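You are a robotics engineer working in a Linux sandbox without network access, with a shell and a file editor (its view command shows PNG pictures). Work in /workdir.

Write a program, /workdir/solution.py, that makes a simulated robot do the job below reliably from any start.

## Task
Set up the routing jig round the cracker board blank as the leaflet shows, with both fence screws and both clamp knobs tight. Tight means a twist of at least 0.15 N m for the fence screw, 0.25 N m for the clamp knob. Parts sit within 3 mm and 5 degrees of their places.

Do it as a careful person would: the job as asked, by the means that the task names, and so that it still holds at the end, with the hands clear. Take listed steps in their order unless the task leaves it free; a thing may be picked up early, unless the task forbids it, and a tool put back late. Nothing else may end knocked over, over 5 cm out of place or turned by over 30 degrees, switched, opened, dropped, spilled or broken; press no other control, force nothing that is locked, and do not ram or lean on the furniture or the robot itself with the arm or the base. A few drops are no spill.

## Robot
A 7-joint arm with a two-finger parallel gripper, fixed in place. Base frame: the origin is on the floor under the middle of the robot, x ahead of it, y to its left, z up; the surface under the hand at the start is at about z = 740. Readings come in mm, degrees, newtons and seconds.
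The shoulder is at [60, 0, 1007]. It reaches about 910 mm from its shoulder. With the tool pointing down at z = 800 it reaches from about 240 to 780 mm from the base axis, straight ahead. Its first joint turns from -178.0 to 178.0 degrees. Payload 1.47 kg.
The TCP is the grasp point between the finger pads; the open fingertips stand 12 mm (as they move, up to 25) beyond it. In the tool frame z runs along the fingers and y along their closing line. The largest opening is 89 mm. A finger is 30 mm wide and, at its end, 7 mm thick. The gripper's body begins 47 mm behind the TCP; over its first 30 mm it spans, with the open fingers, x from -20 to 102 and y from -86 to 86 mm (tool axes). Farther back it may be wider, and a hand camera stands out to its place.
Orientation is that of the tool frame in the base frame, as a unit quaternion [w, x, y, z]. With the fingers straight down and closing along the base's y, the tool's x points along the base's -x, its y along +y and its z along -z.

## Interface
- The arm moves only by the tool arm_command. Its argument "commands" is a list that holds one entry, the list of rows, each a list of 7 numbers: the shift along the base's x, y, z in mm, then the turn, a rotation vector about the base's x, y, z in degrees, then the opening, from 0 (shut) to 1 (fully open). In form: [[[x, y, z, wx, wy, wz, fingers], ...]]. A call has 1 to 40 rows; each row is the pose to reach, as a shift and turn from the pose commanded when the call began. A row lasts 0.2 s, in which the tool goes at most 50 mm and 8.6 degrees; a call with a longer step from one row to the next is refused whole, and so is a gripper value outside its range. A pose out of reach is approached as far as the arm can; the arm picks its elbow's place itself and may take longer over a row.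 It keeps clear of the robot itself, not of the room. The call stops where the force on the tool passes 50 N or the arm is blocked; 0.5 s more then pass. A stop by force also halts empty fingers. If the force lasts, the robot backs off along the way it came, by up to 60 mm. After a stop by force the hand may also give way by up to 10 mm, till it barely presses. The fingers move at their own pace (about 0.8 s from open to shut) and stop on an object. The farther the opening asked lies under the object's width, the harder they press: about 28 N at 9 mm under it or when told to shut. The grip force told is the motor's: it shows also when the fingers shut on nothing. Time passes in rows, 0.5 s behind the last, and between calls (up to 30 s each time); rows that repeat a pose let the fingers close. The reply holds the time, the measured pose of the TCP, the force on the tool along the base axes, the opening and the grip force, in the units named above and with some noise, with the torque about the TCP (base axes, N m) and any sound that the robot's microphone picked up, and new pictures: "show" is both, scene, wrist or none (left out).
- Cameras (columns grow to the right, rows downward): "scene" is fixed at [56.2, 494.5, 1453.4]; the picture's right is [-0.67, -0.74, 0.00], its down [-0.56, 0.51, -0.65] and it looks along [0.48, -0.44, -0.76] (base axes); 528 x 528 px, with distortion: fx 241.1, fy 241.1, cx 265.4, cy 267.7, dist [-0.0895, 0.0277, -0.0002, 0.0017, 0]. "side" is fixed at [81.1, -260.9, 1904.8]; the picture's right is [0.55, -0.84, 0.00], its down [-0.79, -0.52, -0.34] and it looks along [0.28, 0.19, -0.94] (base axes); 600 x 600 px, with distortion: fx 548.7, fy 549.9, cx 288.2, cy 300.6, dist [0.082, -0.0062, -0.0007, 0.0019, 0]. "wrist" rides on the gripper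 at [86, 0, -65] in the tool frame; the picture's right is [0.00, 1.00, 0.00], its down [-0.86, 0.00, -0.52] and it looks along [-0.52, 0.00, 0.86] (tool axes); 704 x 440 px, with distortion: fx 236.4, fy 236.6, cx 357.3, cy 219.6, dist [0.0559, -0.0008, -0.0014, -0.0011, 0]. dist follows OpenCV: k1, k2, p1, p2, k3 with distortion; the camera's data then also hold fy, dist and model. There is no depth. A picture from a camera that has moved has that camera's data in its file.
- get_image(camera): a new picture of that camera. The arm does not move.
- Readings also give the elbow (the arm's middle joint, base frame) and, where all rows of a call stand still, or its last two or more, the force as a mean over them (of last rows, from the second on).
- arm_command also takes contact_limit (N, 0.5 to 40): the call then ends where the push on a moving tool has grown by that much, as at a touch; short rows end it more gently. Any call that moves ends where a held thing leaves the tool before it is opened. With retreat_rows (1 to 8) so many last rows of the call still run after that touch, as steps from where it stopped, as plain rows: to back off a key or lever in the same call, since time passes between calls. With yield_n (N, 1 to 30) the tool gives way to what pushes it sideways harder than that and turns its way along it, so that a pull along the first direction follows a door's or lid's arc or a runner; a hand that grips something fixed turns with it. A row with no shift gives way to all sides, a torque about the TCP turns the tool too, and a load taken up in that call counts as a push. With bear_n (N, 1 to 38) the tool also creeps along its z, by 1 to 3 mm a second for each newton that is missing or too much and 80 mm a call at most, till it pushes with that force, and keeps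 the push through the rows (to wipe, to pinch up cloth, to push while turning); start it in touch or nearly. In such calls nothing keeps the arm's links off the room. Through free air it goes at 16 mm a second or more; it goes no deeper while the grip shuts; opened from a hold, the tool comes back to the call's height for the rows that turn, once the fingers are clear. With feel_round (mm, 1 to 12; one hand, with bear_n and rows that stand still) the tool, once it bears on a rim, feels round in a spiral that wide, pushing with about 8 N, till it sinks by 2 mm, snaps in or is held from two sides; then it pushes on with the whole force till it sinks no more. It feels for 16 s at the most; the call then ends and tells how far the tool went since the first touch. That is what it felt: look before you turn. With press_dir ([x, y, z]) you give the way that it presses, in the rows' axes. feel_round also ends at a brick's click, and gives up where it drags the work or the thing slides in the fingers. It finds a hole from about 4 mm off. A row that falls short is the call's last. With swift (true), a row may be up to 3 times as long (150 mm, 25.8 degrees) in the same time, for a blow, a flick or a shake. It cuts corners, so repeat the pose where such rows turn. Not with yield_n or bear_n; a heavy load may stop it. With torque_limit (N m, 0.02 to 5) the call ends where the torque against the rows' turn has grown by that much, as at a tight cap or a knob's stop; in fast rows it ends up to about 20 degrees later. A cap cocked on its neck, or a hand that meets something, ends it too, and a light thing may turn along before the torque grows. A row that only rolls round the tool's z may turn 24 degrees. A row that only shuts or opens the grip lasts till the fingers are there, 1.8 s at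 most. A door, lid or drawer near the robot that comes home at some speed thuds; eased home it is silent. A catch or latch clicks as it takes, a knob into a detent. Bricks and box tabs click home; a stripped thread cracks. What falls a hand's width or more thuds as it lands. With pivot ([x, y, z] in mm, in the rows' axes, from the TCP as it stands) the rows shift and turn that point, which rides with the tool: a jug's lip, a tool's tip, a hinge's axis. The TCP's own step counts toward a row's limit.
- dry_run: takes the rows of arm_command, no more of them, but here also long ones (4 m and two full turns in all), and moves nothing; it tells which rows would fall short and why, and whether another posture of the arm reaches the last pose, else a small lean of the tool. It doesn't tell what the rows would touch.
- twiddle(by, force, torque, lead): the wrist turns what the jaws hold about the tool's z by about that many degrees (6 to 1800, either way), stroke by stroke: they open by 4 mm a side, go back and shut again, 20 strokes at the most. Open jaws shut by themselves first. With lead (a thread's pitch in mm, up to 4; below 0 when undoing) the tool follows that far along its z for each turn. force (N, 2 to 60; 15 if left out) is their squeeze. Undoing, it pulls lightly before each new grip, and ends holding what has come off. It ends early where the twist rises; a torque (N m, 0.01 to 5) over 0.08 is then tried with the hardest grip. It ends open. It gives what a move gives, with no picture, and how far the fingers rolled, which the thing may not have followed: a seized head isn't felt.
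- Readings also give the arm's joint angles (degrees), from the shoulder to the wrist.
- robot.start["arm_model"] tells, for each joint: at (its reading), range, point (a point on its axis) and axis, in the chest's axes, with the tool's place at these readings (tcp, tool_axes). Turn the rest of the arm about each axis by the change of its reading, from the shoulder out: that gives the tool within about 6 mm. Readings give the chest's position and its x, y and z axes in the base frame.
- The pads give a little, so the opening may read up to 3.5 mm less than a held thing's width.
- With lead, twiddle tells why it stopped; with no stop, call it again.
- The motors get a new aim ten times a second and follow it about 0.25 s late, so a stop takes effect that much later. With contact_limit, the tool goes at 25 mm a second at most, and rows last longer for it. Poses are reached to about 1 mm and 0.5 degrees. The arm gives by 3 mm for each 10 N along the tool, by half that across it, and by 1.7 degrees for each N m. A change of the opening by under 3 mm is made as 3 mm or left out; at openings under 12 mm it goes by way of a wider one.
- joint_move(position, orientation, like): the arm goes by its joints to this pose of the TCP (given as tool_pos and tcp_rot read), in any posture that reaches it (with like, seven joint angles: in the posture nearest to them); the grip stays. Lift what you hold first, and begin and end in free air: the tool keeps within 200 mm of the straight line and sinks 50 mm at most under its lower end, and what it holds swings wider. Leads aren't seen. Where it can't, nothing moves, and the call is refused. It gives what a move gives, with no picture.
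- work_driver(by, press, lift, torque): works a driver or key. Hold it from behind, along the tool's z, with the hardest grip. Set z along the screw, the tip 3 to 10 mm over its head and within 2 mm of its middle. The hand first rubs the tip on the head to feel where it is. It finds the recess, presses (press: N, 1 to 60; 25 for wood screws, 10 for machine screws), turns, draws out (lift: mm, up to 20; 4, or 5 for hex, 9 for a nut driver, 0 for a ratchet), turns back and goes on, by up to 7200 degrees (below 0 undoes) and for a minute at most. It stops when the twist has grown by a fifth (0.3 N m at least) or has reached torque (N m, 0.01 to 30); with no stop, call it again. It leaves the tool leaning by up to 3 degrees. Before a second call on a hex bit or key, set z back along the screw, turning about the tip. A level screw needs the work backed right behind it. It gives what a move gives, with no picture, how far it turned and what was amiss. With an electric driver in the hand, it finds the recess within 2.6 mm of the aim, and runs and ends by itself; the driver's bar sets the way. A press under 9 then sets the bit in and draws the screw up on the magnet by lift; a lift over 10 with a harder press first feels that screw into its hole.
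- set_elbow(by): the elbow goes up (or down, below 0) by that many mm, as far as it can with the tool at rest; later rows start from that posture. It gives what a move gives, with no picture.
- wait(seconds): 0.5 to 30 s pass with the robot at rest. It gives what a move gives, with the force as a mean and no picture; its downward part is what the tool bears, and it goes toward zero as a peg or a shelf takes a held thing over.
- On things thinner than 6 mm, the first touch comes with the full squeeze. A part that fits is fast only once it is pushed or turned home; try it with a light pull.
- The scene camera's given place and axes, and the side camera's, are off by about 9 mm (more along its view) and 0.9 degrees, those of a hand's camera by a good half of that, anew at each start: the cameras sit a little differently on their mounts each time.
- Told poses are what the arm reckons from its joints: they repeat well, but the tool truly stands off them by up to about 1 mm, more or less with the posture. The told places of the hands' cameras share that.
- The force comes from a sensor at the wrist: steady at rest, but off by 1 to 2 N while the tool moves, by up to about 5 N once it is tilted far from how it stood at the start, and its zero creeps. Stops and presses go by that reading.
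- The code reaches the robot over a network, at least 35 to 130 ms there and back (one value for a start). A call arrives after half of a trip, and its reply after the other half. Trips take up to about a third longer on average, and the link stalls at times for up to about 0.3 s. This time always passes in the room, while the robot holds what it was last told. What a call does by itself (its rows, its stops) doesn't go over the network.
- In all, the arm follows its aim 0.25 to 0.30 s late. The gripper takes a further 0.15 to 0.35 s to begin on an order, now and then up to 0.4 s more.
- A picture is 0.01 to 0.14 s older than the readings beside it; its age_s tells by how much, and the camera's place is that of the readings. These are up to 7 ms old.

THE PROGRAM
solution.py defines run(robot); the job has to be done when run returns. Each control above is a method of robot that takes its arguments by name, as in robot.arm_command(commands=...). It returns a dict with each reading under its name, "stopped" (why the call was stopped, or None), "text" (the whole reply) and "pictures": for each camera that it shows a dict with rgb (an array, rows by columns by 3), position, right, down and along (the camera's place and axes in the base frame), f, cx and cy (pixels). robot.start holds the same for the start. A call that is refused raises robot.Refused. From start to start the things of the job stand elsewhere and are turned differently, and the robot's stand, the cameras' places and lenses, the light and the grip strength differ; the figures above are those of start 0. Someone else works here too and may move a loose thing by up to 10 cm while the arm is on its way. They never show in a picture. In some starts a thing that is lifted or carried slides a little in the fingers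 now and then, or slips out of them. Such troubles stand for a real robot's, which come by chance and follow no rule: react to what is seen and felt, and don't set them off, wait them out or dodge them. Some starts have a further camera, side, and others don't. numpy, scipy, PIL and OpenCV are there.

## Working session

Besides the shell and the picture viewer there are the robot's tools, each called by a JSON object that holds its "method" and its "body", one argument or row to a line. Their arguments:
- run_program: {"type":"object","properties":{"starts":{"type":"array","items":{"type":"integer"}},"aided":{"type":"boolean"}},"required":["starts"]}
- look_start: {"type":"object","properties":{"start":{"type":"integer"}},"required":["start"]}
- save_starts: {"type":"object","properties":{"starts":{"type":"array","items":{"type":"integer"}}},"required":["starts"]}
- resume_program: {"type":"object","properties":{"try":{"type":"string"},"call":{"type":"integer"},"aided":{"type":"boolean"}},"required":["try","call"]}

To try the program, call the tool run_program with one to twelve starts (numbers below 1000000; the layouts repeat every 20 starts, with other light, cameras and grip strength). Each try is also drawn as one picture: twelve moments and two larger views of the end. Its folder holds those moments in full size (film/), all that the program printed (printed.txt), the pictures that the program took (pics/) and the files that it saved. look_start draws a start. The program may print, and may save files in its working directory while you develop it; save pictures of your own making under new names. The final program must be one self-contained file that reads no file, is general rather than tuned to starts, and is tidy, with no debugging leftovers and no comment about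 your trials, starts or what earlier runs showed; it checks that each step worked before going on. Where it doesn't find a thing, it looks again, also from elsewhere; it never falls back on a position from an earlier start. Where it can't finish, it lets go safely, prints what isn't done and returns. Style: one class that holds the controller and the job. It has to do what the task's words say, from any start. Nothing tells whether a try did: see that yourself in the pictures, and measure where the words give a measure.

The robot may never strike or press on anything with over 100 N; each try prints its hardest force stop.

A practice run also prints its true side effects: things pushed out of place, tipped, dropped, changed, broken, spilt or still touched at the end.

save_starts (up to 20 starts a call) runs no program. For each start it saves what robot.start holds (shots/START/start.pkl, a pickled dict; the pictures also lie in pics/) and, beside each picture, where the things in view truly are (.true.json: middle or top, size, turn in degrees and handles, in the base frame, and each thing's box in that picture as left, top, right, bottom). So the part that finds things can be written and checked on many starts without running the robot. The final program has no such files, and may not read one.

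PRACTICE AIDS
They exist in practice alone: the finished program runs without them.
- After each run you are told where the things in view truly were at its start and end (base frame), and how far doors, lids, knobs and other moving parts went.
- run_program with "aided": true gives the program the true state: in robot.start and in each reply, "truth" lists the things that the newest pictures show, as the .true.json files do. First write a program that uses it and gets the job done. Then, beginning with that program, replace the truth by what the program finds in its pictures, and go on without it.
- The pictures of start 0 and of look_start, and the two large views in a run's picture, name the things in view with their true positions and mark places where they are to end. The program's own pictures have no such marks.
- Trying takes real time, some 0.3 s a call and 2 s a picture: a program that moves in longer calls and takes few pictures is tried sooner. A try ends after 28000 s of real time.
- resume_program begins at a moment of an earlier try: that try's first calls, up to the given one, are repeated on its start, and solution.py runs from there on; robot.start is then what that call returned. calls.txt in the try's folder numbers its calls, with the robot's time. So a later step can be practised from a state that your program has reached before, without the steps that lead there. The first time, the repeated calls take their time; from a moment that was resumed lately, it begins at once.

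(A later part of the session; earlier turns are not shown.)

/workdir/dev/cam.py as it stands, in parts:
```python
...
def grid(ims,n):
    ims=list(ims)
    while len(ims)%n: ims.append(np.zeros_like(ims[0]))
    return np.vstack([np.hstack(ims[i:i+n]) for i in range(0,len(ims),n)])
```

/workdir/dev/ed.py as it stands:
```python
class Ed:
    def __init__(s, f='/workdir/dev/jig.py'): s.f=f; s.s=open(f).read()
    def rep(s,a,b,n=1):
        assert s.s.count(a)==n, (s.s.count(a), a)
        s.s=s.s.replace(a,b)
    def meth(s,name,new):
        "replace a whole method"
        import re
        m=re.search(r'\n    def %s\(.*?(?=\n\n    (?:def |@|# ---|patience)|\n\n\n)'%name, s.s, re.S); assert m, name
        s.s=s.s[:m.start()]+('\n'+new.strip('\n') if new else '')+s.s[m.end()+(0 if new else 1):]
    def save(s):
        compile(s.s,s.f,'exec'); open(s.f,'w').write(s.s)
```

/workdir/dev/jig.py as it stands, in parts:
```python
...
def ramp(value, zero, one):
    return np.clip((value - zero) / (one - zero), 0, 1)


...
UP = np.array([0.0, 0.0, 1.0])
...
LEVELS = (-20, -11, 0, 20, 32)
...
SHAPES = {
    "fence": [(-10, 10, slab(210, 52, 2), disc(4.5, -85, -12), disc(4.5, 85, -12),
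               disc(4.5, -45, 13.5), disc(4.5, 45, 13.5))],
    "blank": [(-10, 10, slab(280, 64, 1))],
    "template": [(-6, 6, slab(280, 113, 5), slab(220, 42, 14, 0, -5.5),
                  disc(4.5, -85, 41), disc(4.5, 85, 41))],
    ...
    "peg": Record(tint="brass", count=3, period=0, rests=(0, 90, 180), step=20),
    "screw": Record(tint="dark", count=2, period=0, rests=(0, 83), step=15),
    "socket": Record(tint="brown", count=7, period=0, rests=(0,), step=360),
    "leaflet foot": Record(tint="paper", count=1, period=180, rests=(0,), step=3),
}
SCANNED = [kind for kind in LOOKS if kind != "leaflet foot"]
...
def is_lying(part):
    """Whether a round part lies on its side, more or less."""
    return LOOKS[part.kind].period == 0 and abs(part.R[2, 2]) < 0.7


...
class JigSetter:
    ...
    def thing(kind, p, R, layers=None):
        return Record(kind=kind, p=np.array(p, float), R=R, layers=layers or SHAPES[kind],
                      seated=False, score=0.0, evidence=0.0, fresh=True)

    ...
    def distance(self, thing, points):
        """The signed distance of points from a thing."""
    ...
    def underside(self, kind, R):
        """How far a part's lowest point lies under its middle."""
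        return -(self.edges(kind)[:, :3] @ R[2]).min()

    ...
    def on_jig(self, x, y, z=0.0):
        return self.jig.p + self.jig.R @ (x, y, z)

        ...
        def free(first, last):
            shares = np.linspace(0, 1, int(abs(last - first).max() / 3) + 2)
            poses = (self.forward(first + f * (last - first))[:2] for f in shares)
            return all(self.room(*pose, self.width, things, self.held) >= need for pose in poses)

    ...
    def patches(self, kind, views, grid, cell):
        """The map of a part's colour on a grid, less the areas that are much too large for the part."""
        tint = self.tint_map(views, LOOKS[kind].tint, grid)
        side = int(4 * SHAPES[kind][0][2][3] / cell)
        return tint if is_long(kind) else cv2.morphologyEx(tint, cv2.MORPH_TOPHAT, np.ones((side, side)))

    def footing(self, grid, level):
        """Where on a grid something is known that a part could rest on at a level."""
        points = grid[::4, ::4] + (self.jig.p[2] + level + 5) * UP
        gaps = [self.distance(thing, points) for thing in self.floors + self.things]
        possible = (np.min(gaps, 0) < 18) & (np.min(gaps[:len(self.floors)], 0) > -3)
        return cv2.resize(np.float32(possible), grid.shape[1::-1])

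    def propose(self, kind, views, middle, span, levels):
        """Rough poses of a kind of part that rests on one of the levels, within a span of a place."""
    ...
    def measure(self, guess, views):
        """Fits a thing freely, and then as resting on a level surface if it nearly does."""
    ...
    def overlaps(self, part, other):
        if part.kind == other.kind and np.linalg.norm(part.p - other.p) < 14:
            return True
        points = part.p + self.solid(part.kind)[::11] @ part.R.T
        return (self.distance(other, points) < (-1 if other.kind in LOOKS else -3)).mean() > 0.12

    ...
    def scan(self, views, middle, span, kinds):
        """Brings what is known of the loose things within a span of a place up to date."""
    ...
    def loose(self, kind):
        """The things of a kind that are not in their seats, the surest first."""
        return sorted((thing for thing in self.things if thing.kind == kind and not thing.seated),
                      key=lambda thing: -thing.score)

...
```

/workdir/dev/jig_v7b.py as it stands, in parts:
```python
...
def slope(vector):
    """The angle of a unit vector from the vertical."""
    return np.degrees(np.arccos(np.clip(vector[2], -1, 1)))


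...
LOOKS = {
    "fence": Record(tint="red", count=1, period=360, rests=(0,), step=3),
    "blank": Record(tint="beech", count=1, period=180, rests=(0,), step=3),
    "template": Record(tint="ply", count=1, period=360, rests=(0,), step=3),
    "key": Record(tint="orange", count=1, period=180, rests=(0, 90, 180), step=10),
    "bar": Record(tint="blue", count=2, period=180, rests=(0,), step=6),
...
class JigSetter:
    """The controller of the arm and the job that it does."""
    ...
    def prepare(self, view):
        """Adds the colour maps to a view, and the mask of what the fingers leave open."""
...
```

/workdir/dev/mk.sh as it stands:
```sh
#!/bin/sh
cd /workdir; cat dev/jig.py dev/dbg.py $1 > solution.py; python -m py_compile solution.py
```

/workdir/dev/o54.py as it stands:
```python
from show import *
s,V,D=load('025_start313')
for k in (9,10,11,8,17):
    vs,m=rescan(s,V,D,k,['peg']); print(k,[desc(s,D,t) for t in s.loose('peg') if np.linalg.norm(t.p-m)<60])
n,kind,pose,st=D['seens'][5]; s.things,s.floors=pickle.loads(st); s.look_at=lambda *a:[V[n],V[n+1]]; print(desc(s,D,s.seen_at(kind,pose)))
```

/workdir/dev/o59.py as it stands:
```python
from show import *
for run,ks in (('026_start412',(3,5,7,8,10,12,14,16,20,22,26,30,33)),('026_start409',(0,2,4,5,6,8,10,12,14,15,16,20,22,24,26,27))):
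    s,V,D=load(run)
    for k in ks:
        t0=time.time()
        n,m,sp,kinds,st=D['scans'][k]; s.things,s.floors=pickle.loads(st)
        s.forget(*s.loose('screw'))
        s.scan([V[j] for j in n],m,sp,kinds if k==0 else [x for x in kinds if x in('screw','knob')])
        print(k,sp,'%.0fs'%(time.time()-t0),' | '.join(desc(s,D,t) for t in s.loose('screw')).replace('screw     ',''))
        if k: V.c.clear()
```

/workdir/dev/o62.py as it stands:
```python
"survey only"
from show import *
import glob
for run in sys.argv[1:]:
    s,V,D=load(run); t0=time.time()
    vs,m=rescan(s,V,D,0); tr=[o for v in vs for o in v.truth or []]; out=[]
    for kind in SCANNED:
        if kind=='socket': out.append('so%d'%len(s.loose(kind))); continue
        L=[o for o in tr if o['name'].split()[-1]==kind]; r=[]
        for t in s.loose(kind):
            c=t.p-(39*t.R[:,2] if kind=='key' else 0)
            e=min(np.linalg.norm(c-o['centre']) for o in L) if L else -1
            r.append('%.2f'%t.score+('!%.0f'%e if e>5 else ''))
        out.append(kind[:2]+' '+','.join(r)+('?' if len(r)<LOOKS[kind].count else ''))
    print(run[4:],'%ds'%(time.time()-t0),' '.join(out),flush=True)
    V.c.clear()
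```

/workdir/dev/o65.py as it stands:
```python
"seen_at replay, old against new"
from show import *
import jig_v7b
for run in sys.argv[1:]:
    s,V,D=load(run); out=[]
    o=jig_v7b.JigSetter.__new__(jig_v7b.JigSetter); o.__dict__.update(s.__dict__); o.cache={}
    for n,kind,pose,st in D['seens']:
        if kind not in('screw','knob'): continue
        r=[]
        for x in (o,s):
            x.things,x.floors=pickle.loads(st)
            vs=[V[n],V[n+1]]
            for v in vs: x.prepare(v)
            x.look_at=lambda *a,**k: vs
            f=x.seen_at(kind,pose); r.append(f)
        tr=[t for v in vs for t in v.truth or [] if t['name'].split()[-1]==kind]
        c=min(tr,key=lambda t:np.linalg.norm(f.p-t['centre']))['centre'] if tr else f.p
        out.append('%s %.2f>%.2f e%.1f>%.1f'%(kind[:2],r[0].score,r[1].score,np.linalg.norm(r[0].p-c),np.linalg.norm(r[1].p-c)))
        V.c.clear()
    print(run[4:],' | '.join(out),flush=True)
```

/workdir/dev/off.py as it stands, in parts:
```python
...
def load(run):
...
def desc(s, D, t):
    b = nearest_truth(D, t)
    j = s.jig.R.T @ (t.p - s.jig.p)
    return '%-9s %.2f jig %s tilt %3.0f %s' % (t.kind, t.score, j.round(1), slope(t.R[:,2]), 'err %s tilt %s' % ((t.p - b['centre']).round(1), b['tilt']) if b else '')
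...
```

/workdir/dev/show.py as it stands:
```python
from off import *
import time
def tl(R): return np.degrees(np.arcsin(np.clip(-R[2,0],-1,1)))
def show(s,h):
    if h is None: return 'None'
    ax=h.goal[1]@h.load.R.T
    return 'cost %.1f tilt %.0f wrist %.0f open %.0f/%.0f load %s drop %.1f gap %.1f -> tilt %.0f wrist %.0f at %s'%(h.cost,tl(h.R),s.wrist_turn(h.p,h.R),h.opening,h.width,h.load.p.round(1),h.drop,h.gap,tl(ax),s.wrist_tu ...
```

View /tmp/a.png

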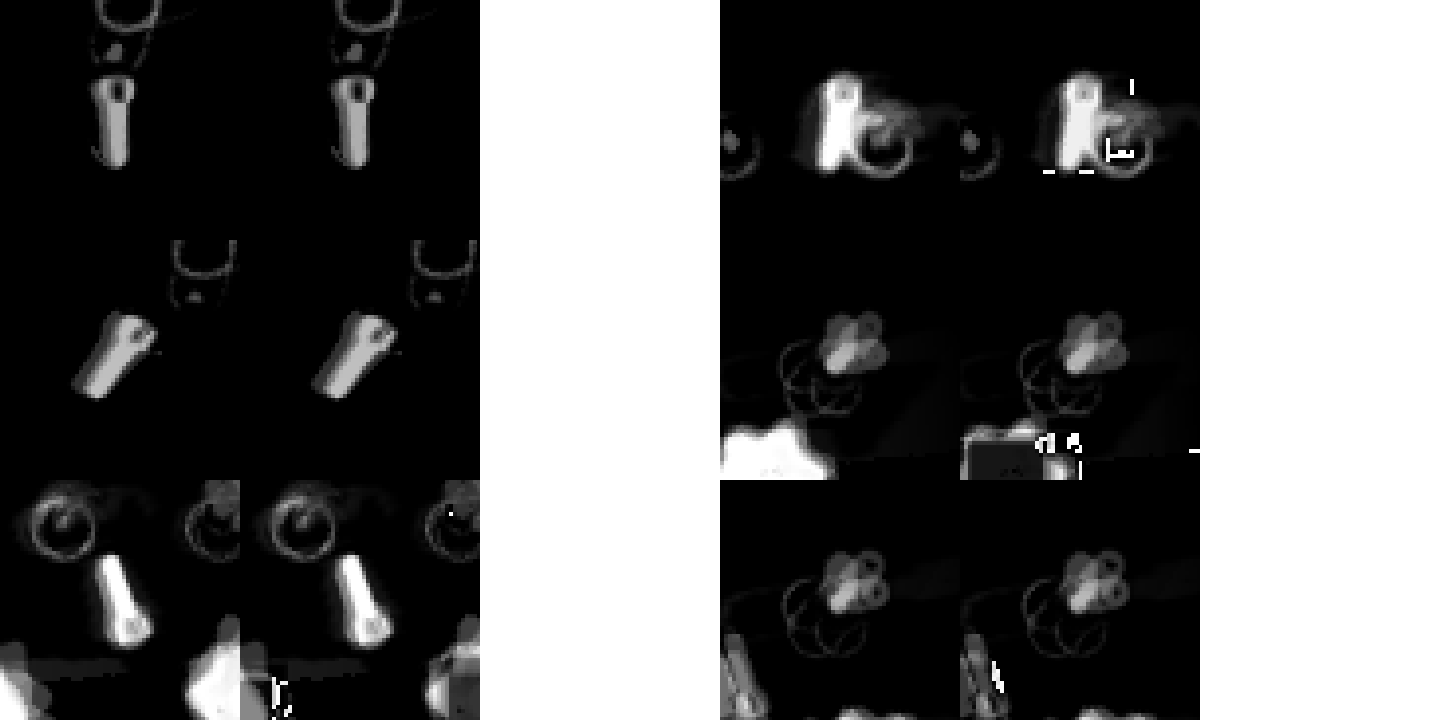

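```bash
cd /workdir/dev; cat > o70.py <<'EOF'
from show import *
for run in ('026_start405','025_start310'):
    s,V,D=load(run)
    n,m,sp,kinds,st=D['scans'][0]; s.things,s.floors=pickle.loads(st); vs=[V[j] for j in n]
    s.scan(vs,m,sp,kinds[:-1])
    print([desc(s,D,t)[10:52] for t in s.loose('screw')])
    before=list(s.loose('screw'))
    s.scan(vs,m,sp,kinds[-1:])
    print([desc(s,D,t)[10:52] for t in s.loose('screw')])
    for t in s.loose('socket'): print('   ',desc(s,D,t)[10:52],[s.overlaps(t,b) for b in before])
EOF
time python o70.py
```

```text
['0.50 jig [448.5  81.2  -5.4] tilt  83 err ', '0.39 jig [-339.8   63.4    5.6] tilt  83 e']
['0.50 jig [448.5  81.2  -5.4] tilt  83 err ', '0.39 jig [-339.8   63.4    5.6] tilt  83 e']
    0.80 jig [ 288.9 -161.8   -4.5] tilt   0  [np.False_, np.False_]
    0.78 jig [292.  -94.8  -4.5] tilt   0  [np.False_, np.False_]
    0.77 jig [ 348.8 -159.9   -4.5] tilt   0  [np.False_, np.False_]
    0.76 jig [ 408.8 -158.4   -4.5] tilt   0  [np.False_, np.False_]
    0.56 jig [ 529.6 -156.1   -4.5] tilt   0  [np.False_, np.False_]
    0.53 jig [ 469.2 -157.1   -4.5] tilt   0  [np.False_, np.False_]
    0.49 jig [-579.9   90.9   -8.9] tilt  10  [np.False_, np.False_]
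['0.67 jig [ 476.3 -132.9   -5.4] tilt  83 e', '0.36 jig [-318.3   63.4    6.7] tilt  67 e']
['0.67 jig [ 476.3 -132.9   -5.4] tilt  83 e', '0.36 jig [-318.3   63.4    6.7] tilt  67 e']
    0.78 jig [ 275.  -160.1   -4.5] tilt   0  [np.False_, np.False_]
    0.77 jig [ 395.1 -159.9   -4.5] tilt   0  [np.False_, np.False_]
    0.76 jig [ 335.1 -160.    -4.5] tilt   0  [np.False_, np.False_]
    0.76 jig [280.1 -93.1  -4.5] tilt   0  [np.False_, np.False_]
    0.69 jig [345.2 -93.   -4.5] tilt   0  [np.False_, np.False_]
    0.57 jig [ 515.6 -161.1   -4.5] tilt   0  [np.False_, np.False_]
    0.57 jig [ 455.3 -160.6   -4.5] tilt   0  [np.False_, np.False_]
real	1m29.969s
user	1m29.925s
sys	0m2.083s
```

```bash
cd /workdir/dev; cat > e8.py <<'EOF'
from ed import Ed
e=Ed()
a='''    "screw": Record(tint="dark", count=2, period=0, rests=(0, 83), step=15),
'''
b='''    "socket": Record(tint="brown", count=7, period=0, rests=(0,), step=360),
'''
e.rep(a+b,b+a)
e.rep("side = int(4 * SHAPES[kind][0][2][3] / cell)","side = 2 * int(2 * SHAPES[kind][0][2][3] / cell) + 1")
e.rep('''        gaps = [self.distance(thing, points) for thing in self.floors + self.things]
        possible = (np.min(gaps, 0) < 18) & (np.min(gaps[:len(self.floors)], 0) > -3)
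        return cv2.resize(np.float32(possible), grid.shape[1::-1])
''','''        large = self.floors + self.loose("template")
        gaps = [self.distance(thing, points) for thing in large + self.things]
        possible = (np.min(gaps, 0) < 18) & (np.min(gaps[:len(large)], 0) > -3)
        return cv2.resize(np.float32(possible), grid.shape[1::-1])
''')
e.save()
EOF
python e8.py; timeout 570 python o55.py 026_start405 025_start310 026_start414 026_start419 026_start409
```

```text
026_start405 100s 38 fe1 bl1 te1 ke1 ba2 kn2 po2 pe3 so7 sc2 BAD ['3:screw 0.47 e7 t21/0'] low []
025_start310 94s 32 fe1 bl1 te1 ke1 ba2 kn2 po2 pe3 so7 sc2 BAD [] low ['5:screw 0.47']
026_start414 80s 32 fe1 bl1 te1 ke1 ba2 kn2 po2 pe3 so7 sc2 BAD [] low ['12:template 0.49']
026_start419 103s 40 fe1 bl1 te1 ke1 ba2 kn2 po2 pe3 so7 sc2 BAD ['0:post 0.48 e11 t180/0'] low []
026_start409 139s 45 fe1 bl1 te1 ke1 ba2 kn2 po2 pe3 so7 sc2 BAD ['0:post 0.43 e11 t180/0'] low []
```

```bash
cd /workdir/dev; timeout 400 python o62.py 025_start319 026_start405 025_start310 026_start414 025_start314 025_start308; timeout 170 python o54.py | cut -c1-200
```

```text
start319 50s fe 0.67 bl 0.62 te 0.45 ke 0.70 ba 0.71,0.71 kn 0.74,0.49 po 0.53,0.49 pe 0.71,0.71,0.63 so7 sc 0.67,0.44!967
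start405 51s fe 0.76 bl 0.68 te 0.58 ke 0.83 ba 0.69,0.66 kn 0.74,0.65 po 0.53,0.51 pe 0.77,0.75,0.63 so7 sc 0.50,0.39!790
start310 53s fe 0.79 bl 0.70 te 0.59 ke 0.85 ba 0.74,0.74 kn 0.74,0.73 po 0.60,0.55 pe 0.78,0.69,0.56 so7 sc 0.67,0.35!936
start414 45s fe 0.81 bl 0.67 te 0.54 ke 0.81 ba 0.73,0.73 kn 0.76,0.75 po 0.54,0.53 pe 0.78,0.75,0.61 so7 sc 0.73,0.36
start314 48s fe 0.78 bl 0.68 te 0.53 ke 0.78 ba 0.74,0.73 kn 0.74,0.72 po 0.53,0.52 pe 0.76,0.72,0.62 so7 sc 0.66,0.40!987
start308 49s fe 0.66 bl 0.69 te 0.48 ke 0.71 ba 0.68,0.66 kn 0.71,0.65 po 0.46,0.39!10 pe 0.70,0.64,0.62 so7 sc 0.59,0.43
9 ['peg       0.66 jig [ 215.6 -145.6   -6. ] tilt 180 err [-0.7  0.  -0.5] tilt 180']
10 ['peg       0.65 jig [ 215.3 -145.8   -6. ] tilt 180 err [-1.   0.1 -0.5] tilt 180']
11 ['peg       0.58 jig [-149.1  -14.5   14. ] tilt 180 err [-0.7 -0.3 -0.5] tilt 180']
8 ['peg       0.63 jig [ 176.1 -124.4   -6. ] tilt   0 err [-0.6  1.  -0.5] tilt 0']
17 ['peg       0.58 jig [ 256.7 -160.9    3. ] tilt   0 err [-0.5  0.1 -0.5] tilt 0']
peg       0.53 jig [-147.9  -14.3    4.6] tilt 170 err [ 0.3 -1.1 -9.9] tilt 180
```

```bash
cd /workdir/dev; cat > o71.py <<'EOF'
from show import *
import os
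rows=[]
for run,c in (('026_start405',(529.6,-154.9,6.7)),('025_start310',(515.07,-159.93,6.44))):
    s,V,D=load(run)
    n,m,sp,kinds,st=D['scans'][0]; s.things,s.floors=pickle.loads(st); vs=[V[j] for j in n]
    f='/tmp/th_%s.pkl'%run
    if not os.path.exists(f):
        s.scan(vs,m,sp,SCANNED[:-1]); pickle.dump(s.things,open(f,'wb'))
    s.things=pickle.load(open(f,'rb')); c=s.on_jig(*c)
    for g in s.propose('screw',vs,m,sp,LEVELS[:3]):
        if np.linalg.norm(g.p-c)<25:
            f=s.measure(g,vs); print(desc(s,D,g)[14:50],'->',desc(s,D,f)[10:52],[x.kind for x in s.things+s.floors if s.overlaps(f,x)])
    print([desc(s,D,t)[:52] for t in s.things if np.linalg.norm(t.p-c)<45])
    t=s.thing('screw',c,np.eye(3)); print(desc(s,D,s.measure(t,vs)))
EOF
time python o71.py; grep -n "SCANNED" jig.py | cut -c1-140; grep -n "def rescan" -A3 off.py | cut -c1-100
```

```text
 jig [ 528.5 -154.     6. ] tilt   0 -> 0.50 jig [ 528.7 -154.6    6. ] tilt   0 e []
['socket    0.56 jig [ 529.6 -156.1   -4.5] tilt   0 ']
screw     0.50 jig [ 528.7 -154.6    6. ] tilt   0 err [ 0.3  0.9 -0.7] tilt 0
 jig [ 515. -160.    6.] tilt   0 er -> 0.48 jig [ 515.1 -160.     6. ] tilt   0 e []
['socket    0.57 jig [ 515.6 -161.1   -4.5] tilt   0 ']
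screw     0.51 jig [ 515. -160.    6.] tilt   0 err [-0.1  0.  -0.4] tilt 0
124:SCANNED = [kind for kind in LOOKS if kind != "leaflet foot"]
1071:        self.scan(views, self.on_jig(0, 10), (600, 250), SCANNED)
1079:        self.scan(views, self.on_jig(0, 30), (600, 270), SCANNED if not closely else [kind])
1088:        neighbours = [kind for kind in SCANNED if not is_long(kind)]
41:def rescan(s, V, D, i, kinds=None):
42-    n,m,sp,k,st = D['scans'][i]; s.things, s.floors = pickle.loads(st)
43-    s.scan([V[j] for j in n], m, sp, kinds or k)
44-    return [V[j] for j in n], m
real	1m40.099s
user	1m38.709s
sys	0m2.552s
```

```bash
cd /workdir/dev; sed -i 's/    s.scan(\[V\[j\] for j in n\], m, sp, kinds or k)/    s.scan([V[j] for j in n], m, sp, kinds or [x for x in LOOKS if x in k])/' off.py; cat > o72.py <<'EOF'
"close inspections of screws, old against new"
from show import *
import jig_v7b
for run in sys.argv[1:]:
    s,V,D=load(run); out=[]
    o=jig_v7b.JigSetter.__new__(jig_v7b.JigSetter); o.__dict__.update(s.__dict__); o.cache={}
    for k,(n,m,sp,kinds,st) in enumerate(D['scans']):
        if sp[0]>100 or 'screw' not in kinds: continue
        vs=[V[j] for j in n]
        tr=[t for v in vs for t in v.truth or [] if 'screw' in t['name'] and np.linalg.norm(t['centre']-m)<15 and t['tilt']<30]
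        if not tr: continue
        r=[]
        for x,L in ((o,jig_v7b.LOOKS),(s,LOOKS)):
            x.things,x.floors=pickle.loads(st)
            for v in vs: x.prepare(v)
            x.scan(vs,m,sp,[y for y in L if y in kinds])
            f=min(x.loose('screw'),key=lambda t:np.linalg.norm(t.p-m),default=None)
            r.append('-' if f is None else '%.2f%s e%s t%.0f'%(f.score,'' if f.fresh else 'old',(f.p-tr[0]['centre']).round(1),slope(f.R[:,2])))
        out.append('%d: %s > %s'%(k,*r)); V.c.clear()
    print(run[4:],' | '.join(out),flush=True)
EOF
time python o72.py 026_start405 025_start310 026_start414 025_start314 024_start205 024_start210 024_start214
```

```text
start405 3: 0.53 e[ 0.   1.1 -0.7] t0 > 0.45 e[-5.7  0.4 -2.5] t18
start310 5: 0.63 e[-0.4  0.4 -0.4] t0 > 0.53 e[-0.3  0.4 -0.4] t0
start414 2: 0.65 e[ 0.9  1.2 -0.2] t0 > 0.41old e[ 1.2  0.9 -0.2] t0
start314 2: 0.68 e[ 1.4  0.5 -0.2] t0 > 0.52 e[-0.3 -2.   0.2] t12
start205 4: 0.61 e[-0.4  0.2 -0.3] t0 > 0.44 e[-0.4  0.1 -0.3] t0
start210 3: 0.67 e[ 0.2  0.8 -0.7] t0 > 0.53 e[ 0.2  0.8 -0.7] t0
start214 2: 0.59 e[ 0.2  0.8 -0.2] t0 > 0.43 e[ 0.4  0.7 -0.2] t0
real	1m11.013s
user	1m9.292s
sys	0m1.386s
```

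```bash
cd /workdir/dev; cat > e9.py <<'EOF'
from ed import Ed
e=Ed()
e.rep('''        if LOOKS[part.kind].tint == "dark":  # shadows are dark too, but their edges are soft
            inside, outside = (colour[row, best + 4 + i].max(1) + 10 for i in (-3, 3))
            trust *= np.where(outer, ramp(np.log(outside / inside), 0.05, 0.35), 1)
''','')
e.rep('''        return points, across, offset * pixel, trust, pixel, tint[:, half - 5], silhouette
''','''        inside, outside = (colour[row, best + 4 + i].max(1) + 10 for i in (-3, 3))
        darker = ramp(np.log(outside / inside), 0.1, 0.4)
        return points, across, offset * pixel, trust, pixel, tint[:, half - 5], darker, silhouette
''')
e.rep("pixel, tint, silhouette = map(","pixel, tint, darker, silhouette = map(")
e.rep('''        coloured = min(''','''        if part.kind == "screw" and is_lying(part):  # a narrow shadow looks much the same, but its edges are soft
            plausible *= ramp(darker[silhouette].mean(), 0.3, 0.75)
        coloured = min(''')
e.save()
EOF
python e9.py; time python o72.py 026_start405 025_start310 026_start414 025_start314 024_start205 024_start210 024_start214; python o65.py 026_start401 026_start414 026_start416 026_start419 026_start405 026_start418 025_start302| cut -c1-135; python o59.py | cut -c1-150; python o62.py 025_start319 026_start405 025_start310 026_start414
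```

```text
start405 3: 0.53 e[ 0.   1.1 -0.7] t0 > 0.57 e[-0.   1.1 -0.7] t0
start310 5: 0.63 e[-0.4  0.4 -0.4] t0 > 0.75 e[-0.4  0.4 -0.4] t0
start414 2: 0.65 e[ 0.9  1.2 -0.2] t0 > 0.64 e[ 0.9  1.3 -0.2] t0
start314 2: 0.68 e[ 1.4  0.5 -0.2] t0 > 0.72 e[-0.2 -1.9 -0.1] t12
start205 4: 0.61 e[-0.4  0.2 -0.3] t0 > 0.61 e[-0.4  0.1 -0.3] t0
start210 3: 0.67 e[ 0.2  0.8 -0.7] t0 > 0.76 e[ 0.2  0.8 -0.7] t0
start214 2: 0.59 e[ 0.2  0.8 -0.2] t0 > 0.64 e[ 0.2  0.7 -0.2] t0
start401 sc 0.77>0.81 e2.2>2.2 | sc 0.66>0.55 e4.8>1.0 | sc 0.47>0.47 e1.6>1.6 | sc 0.55>0.55 e1.2>1.2 | kn 0.72>0.78 e1.7>1.6 | kn 0.6
start414 sc 0.56>0.57 e1.1>1.4 | sc 0.63>0.57 e4.8>1.4 | sc 0.73>0.79 e1.1>1.0 | sc 0.50>0.53 e1.8>1.7 | kn 0.68>0.72 e1.0>0.8 | kn 0.5
start416 sc 0.58>0.59 e1.8>1.5 | sc 0.52>0.55 e2.0>1.6 | sc 0.39>0.42 e2.3>2.0 | sc 0.46>0.50 e2.0>1.7 | kn 0.63>0.69 e1.8>1.5 | kn 0.5
start419 sc 0.58>0.57 e2.6>2.6 | sc 0.61>0.50 e4.4>1.6 | sc 0.46>0.47 e1.5>1.7 | sc 0.61>0.57 e4.1>1.5 | kn 0.73>0.78 e1.0>1.1 | kn 0.7
start405 sc 0.57>0.63 e1.7>1.7 | sc 0.49>0.58 e1.2>1.1 | sc 0.44>0.48 e1.8>1.8 | sc 0.50>0.53 e1.6>1.5 | kn 0.68>0.73 e1.7>1.9 | kn 0.6
start418 sc 0.61>0.56 e1.3>1.2 | sc 0.68>0.57 e4.6>1.5 | sc 0.63>0.63 e1.4>1.4 | sc 0.46>0.53 e1.0>1.0 | kn 0.73>0.79 e1.9>1.9 | kn 0.7
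start302 sc 0.43>0.46 e1.7>1.6 | sc 0.60>0.59 e5.0>1.1 | sc 0.46>0.48 e0.9>1.0 | sc 0.62>0.55 e4.4>1.0 | kn 0.74>0.78 e1.0>0.9 | kn 0.7
3 (200, 200) 1s 0.76 jig [  1.4 -51.1   5.6] tilt  83 err [-0.6 -0.2  0.1] tilt 83
5 (160, 160) 1s 0.31 jig [-130.1 -255.2   -3. ] tilt   0 err [-204.7  131.3   -8.5] tilt 83
7 (70, 70) 2s 
8 (160, 160) 2s 
10 (160, 160) 1s 
12 (160, 160) 1s 
14 (160, 160) 1s 0.27 jig [363.6  64.2   1.8] tilt  65 err [102.9 131.6   7.2] tilt 83
16 (160, 160) 1s 0.33 jig [495.7 -81.4  11.6] tilt  27 err [-42.7  -0.5  17.1] tilt 83
20 (160, 160) 1s 
22 (160, 160) 2s 0.38 jig [468.3  45.4  25.6] tilt  83 err [84.1 26.9 31.1] tilt 83
26 (160, 160) 1s 0.31 jig [ 420.3 -114.     5.7] tilt  22 err [10.7 97.9 11.2] tilt 83
30 (160, 160) 1s 0.39 jig [346.5  75.3  10.3] tilt   0 err [113.9 148.8  15.8] tilt 83
33 (600, 270) 12s 0.65 jig [  1.  -51.1   5.6] tilt  83 err [-0.5  0.2  0.1] tilt 83
0 (600, 250) 43s 0.68 jig [512.9 -16.3  -5.4] tilt  83 err [1.5 1.1 0.7] tilt 83 | 0.66 jig [464.8  71.1  -5.4] tilt  83 err [1.2 1.  0.7] tilt 83
2 (70, 70) 2s 0.74 jig [512.5 -17.1  -5.4] tilt  83 err [0.7 0.8 0.7] tilt 83
4 (70, 70) 2s 
5 (70, 70) 2s 
6 (160, 160) 2s 0.48 jig [455.8  48.2  17.4] tilt  83 err [-21.3  -8.9  23.5] tilt 83
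8 (160, 160) 1s 0.64 jig [463.6  71.3  -5.4] tilt  83 err [0.5 2.  0.7] tilt 83
10 (160, 160) 2s 0.29 jig [ 342.1 -230.3    4.9] tilt  22 err [-270.5  -29.8   11. ] tilt 83
12 (160, 160) 1s 
14 (160, 160) 2s 0.26 jig [460.9  61.    0.2] tilt  80 err [-8.7 -3.5  6.3] tilt 83
15 (70, 70) 2s 
16 (70, 70) 3s 
20 (160, 160) 2s 0.28 jig [463.3  54.7   1.9] tilt  10 err [-11.5  -9.6   8. ] tilt 83
22 (160, 160) 1s 0.39 jig [320.9 -98.6  -8.5] tilt  73 err [-192.5   78.4   -2.5] tilt 83
24 (160, 160) 1s 0.54 jig [459.3  51.7   7.5] tilt  83 err [-16.4  -8.9  13.6] tilt 83
26 (160, 160) 1s 0.72 jig [464.5  70.8  -5.4] tilt  83 err [0.8 1.  0.7] tilt 83
27 (70, 70) 1s 0.80 jig [464.6  70.8  -5.4] tilt  83 err [0.9 0.9 0.7] tilt 83
start319 44s fe 0.67 bl 0.62 te 0.45 ke 0.70 ba 0.71,0.71 kn 0.74,0.55 po 0.53,0.49 pe 0.71,0.71,0.63 so7 sc 0.70,0.45
start405 46s fe 0.76 bl 0.68 te 0.58 ke 0.83 ba 0.69,0.66 kn 0.78,0.73 po 0.53,0.51 pe 0.77,0.75,0.63 so7 sc 0.67,0.56
start310 43s fe 0.79 bl 0.70 te 0.59 ke 0.85 ba 0.74,0.74 kn 0.78,0.77 po 0.60,0.55 pe 0.78,0.69,0.56 so7 sc 0.74,0.64
start414 40s fe 0.81 bl 0.67 te 0.54 ke 0.81 ba 0.73,0.73 kn 0.79,0.78 po 0.54,0.53 pe 0.78,0.75,0.61 so7 sc 0.74,0.53
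real	1m13.194s
user	1m12.147s
sys	0m0.970s
```

```bash
cd /workdir/dev; cat > e10.py <<'EOF'
from ed import Ed
e=Ed()
e.rep('''        rise = min(self.jig.p[2] + np.array(LEVELS) + self.underside(free.kind, R) - free.p[2], key=abs)
''','''        p = free.p + (free.R - R)[:, 2] * np.mean(SHAPES[free.kind][0][:2])  # its head is seen best, and stays
        rise = min(self.jig.p[2] + np.array(LEVELS) + self.underside(free.kind, R) - p[2], key=abs)
''')
e.rep("self.thing(free.kind, free.p + level * rise * UP, R)","self.thing(free.kind, p + level * rise * UP, R)")
e.save()
EOF
python e10.py; awk 'length>120{print FILENAME": "FNR}' jig.py; python o72.py 025_start314 026_start405 024_start205; timeout 500 python o55.py 026_start411 026_start417 025_start304 025_start313
```

```text
start314 2: 0.68 e[ 1.4  0.5 -0.2] t0 > 0.70 e[ 1.4  0.5 -0.2] t0
start405 3: 0.53 e[ 0.   1.1 -0.7] t0 > 0.57 e[ 0.1  1.  -0.7] t0
start205 4: 0.61 e[-0.4  0.2 -0.3] t0 > 0.61 e[-0.4  0.1 -0.3] t0
026_start411 78s 34 fe1 bl1 te1 ke1 ba2 kn2 po2 pe3 so7 sc2 BAD [] low []
026_start417 79s 33 fe1 bl1 te1 ke1 ba2 kn2 po2 pe3 so7 sc2 BAD [] low []
025_start304 100s 36 fe1 bl1 te1 ke1 ba2 kn2 po2 pe3 so7 sc2 BAD [] low []
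025_start313 163s 40 fe1 bl1 te1 ke1 ba2 kn2 po2 pe3 so7 sc2 BAD ['0:peg 0.61 e5 t32/0'] low ['26:post 0.31']
```

```bash
cd /workdir/dev; timeout 280 python mock.py 026_start409 | cut -c1-330; timeout 280 python mock.py 026_start419 | cut -c1-330; sed -n 40,140p dbg.py | grep -n "truth\|CAP\|err" | cut -c1-210
```

```text
#151 0s   drive (45, 57, 11) arc 25 tilt 10
#163 0s   drive (-45, 57, 11) arc 25 tilt 10
026_start409 102s fe 3 sc 3 T sc> sc 3 T D D ke 3 NOWALL pe 3 pe 3 pe 3 bl 3 te 3 po 3 po> po 3 ba 3 ba 3 kn 3 T kn 3 T
#206 0s   drive (45, 57, 11) arc 25 tilt 30
#218 0s   drive (-45, 57, 11) arc 25 tilt 30
#371 0s    out of easy reach [-159.6  -59.8  114. ]
026_start419 90s fe 3 sc 3 T noplan noplan ke 3 NOWALL sc> ke 3 NOWALL sc 3 T D D ke 3 NOWALL pe 3 pe 3 pe 3 bl 3 te 3 po> po 3 po 3 ba 3 ba 3 kn 3 T kn 3 T
1:        L = [o for v in s.log[-back:] for o in v['truth'] or [] if o['name'].split()[-1] == t.kind]
4:        return 'err %s t%s' % ((t.p - b['centre']).round(1), b['tilt'])
5:    def d(s, t, back=3): return 'None' if t is None else '%s %.2f %s t%.0f y%.1f %s' % (t.kind, t.score, s.J(t.p), slope(t.R[:, 2]), bearing(s.jig.R.T @ t.R[:, 0]), s.err(t, back))
24:        if r: s.say('  MOVED?', len(s.log) - 1, s.err(part, 1)); s.stats.append('moved')
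39:        o = [o for o in (s.log[-1]['truth'] or []) if 'key' in o['name']]
41:        s.say('  gauge', len(s.log) > n and n, 'c', a.p, b.p - a.p, 'tip', tip(b) - tip(a), o and 'mid err %s t%s' % ((b.p - 39 * b.R[:, 2] - (o[0]['centre'] - s.p) @ s.R), o[0]['tilt']))
86:        if time.time() - s.t0 > CAP: raise TimeoutError()
93:CAP = 7000
```

```bash
cd /workdir; cp dev/jig.py dev/jig_v8.py; sh dev/mk.sh; python -c "import solution; print('ok')"
```

```text
ok
```

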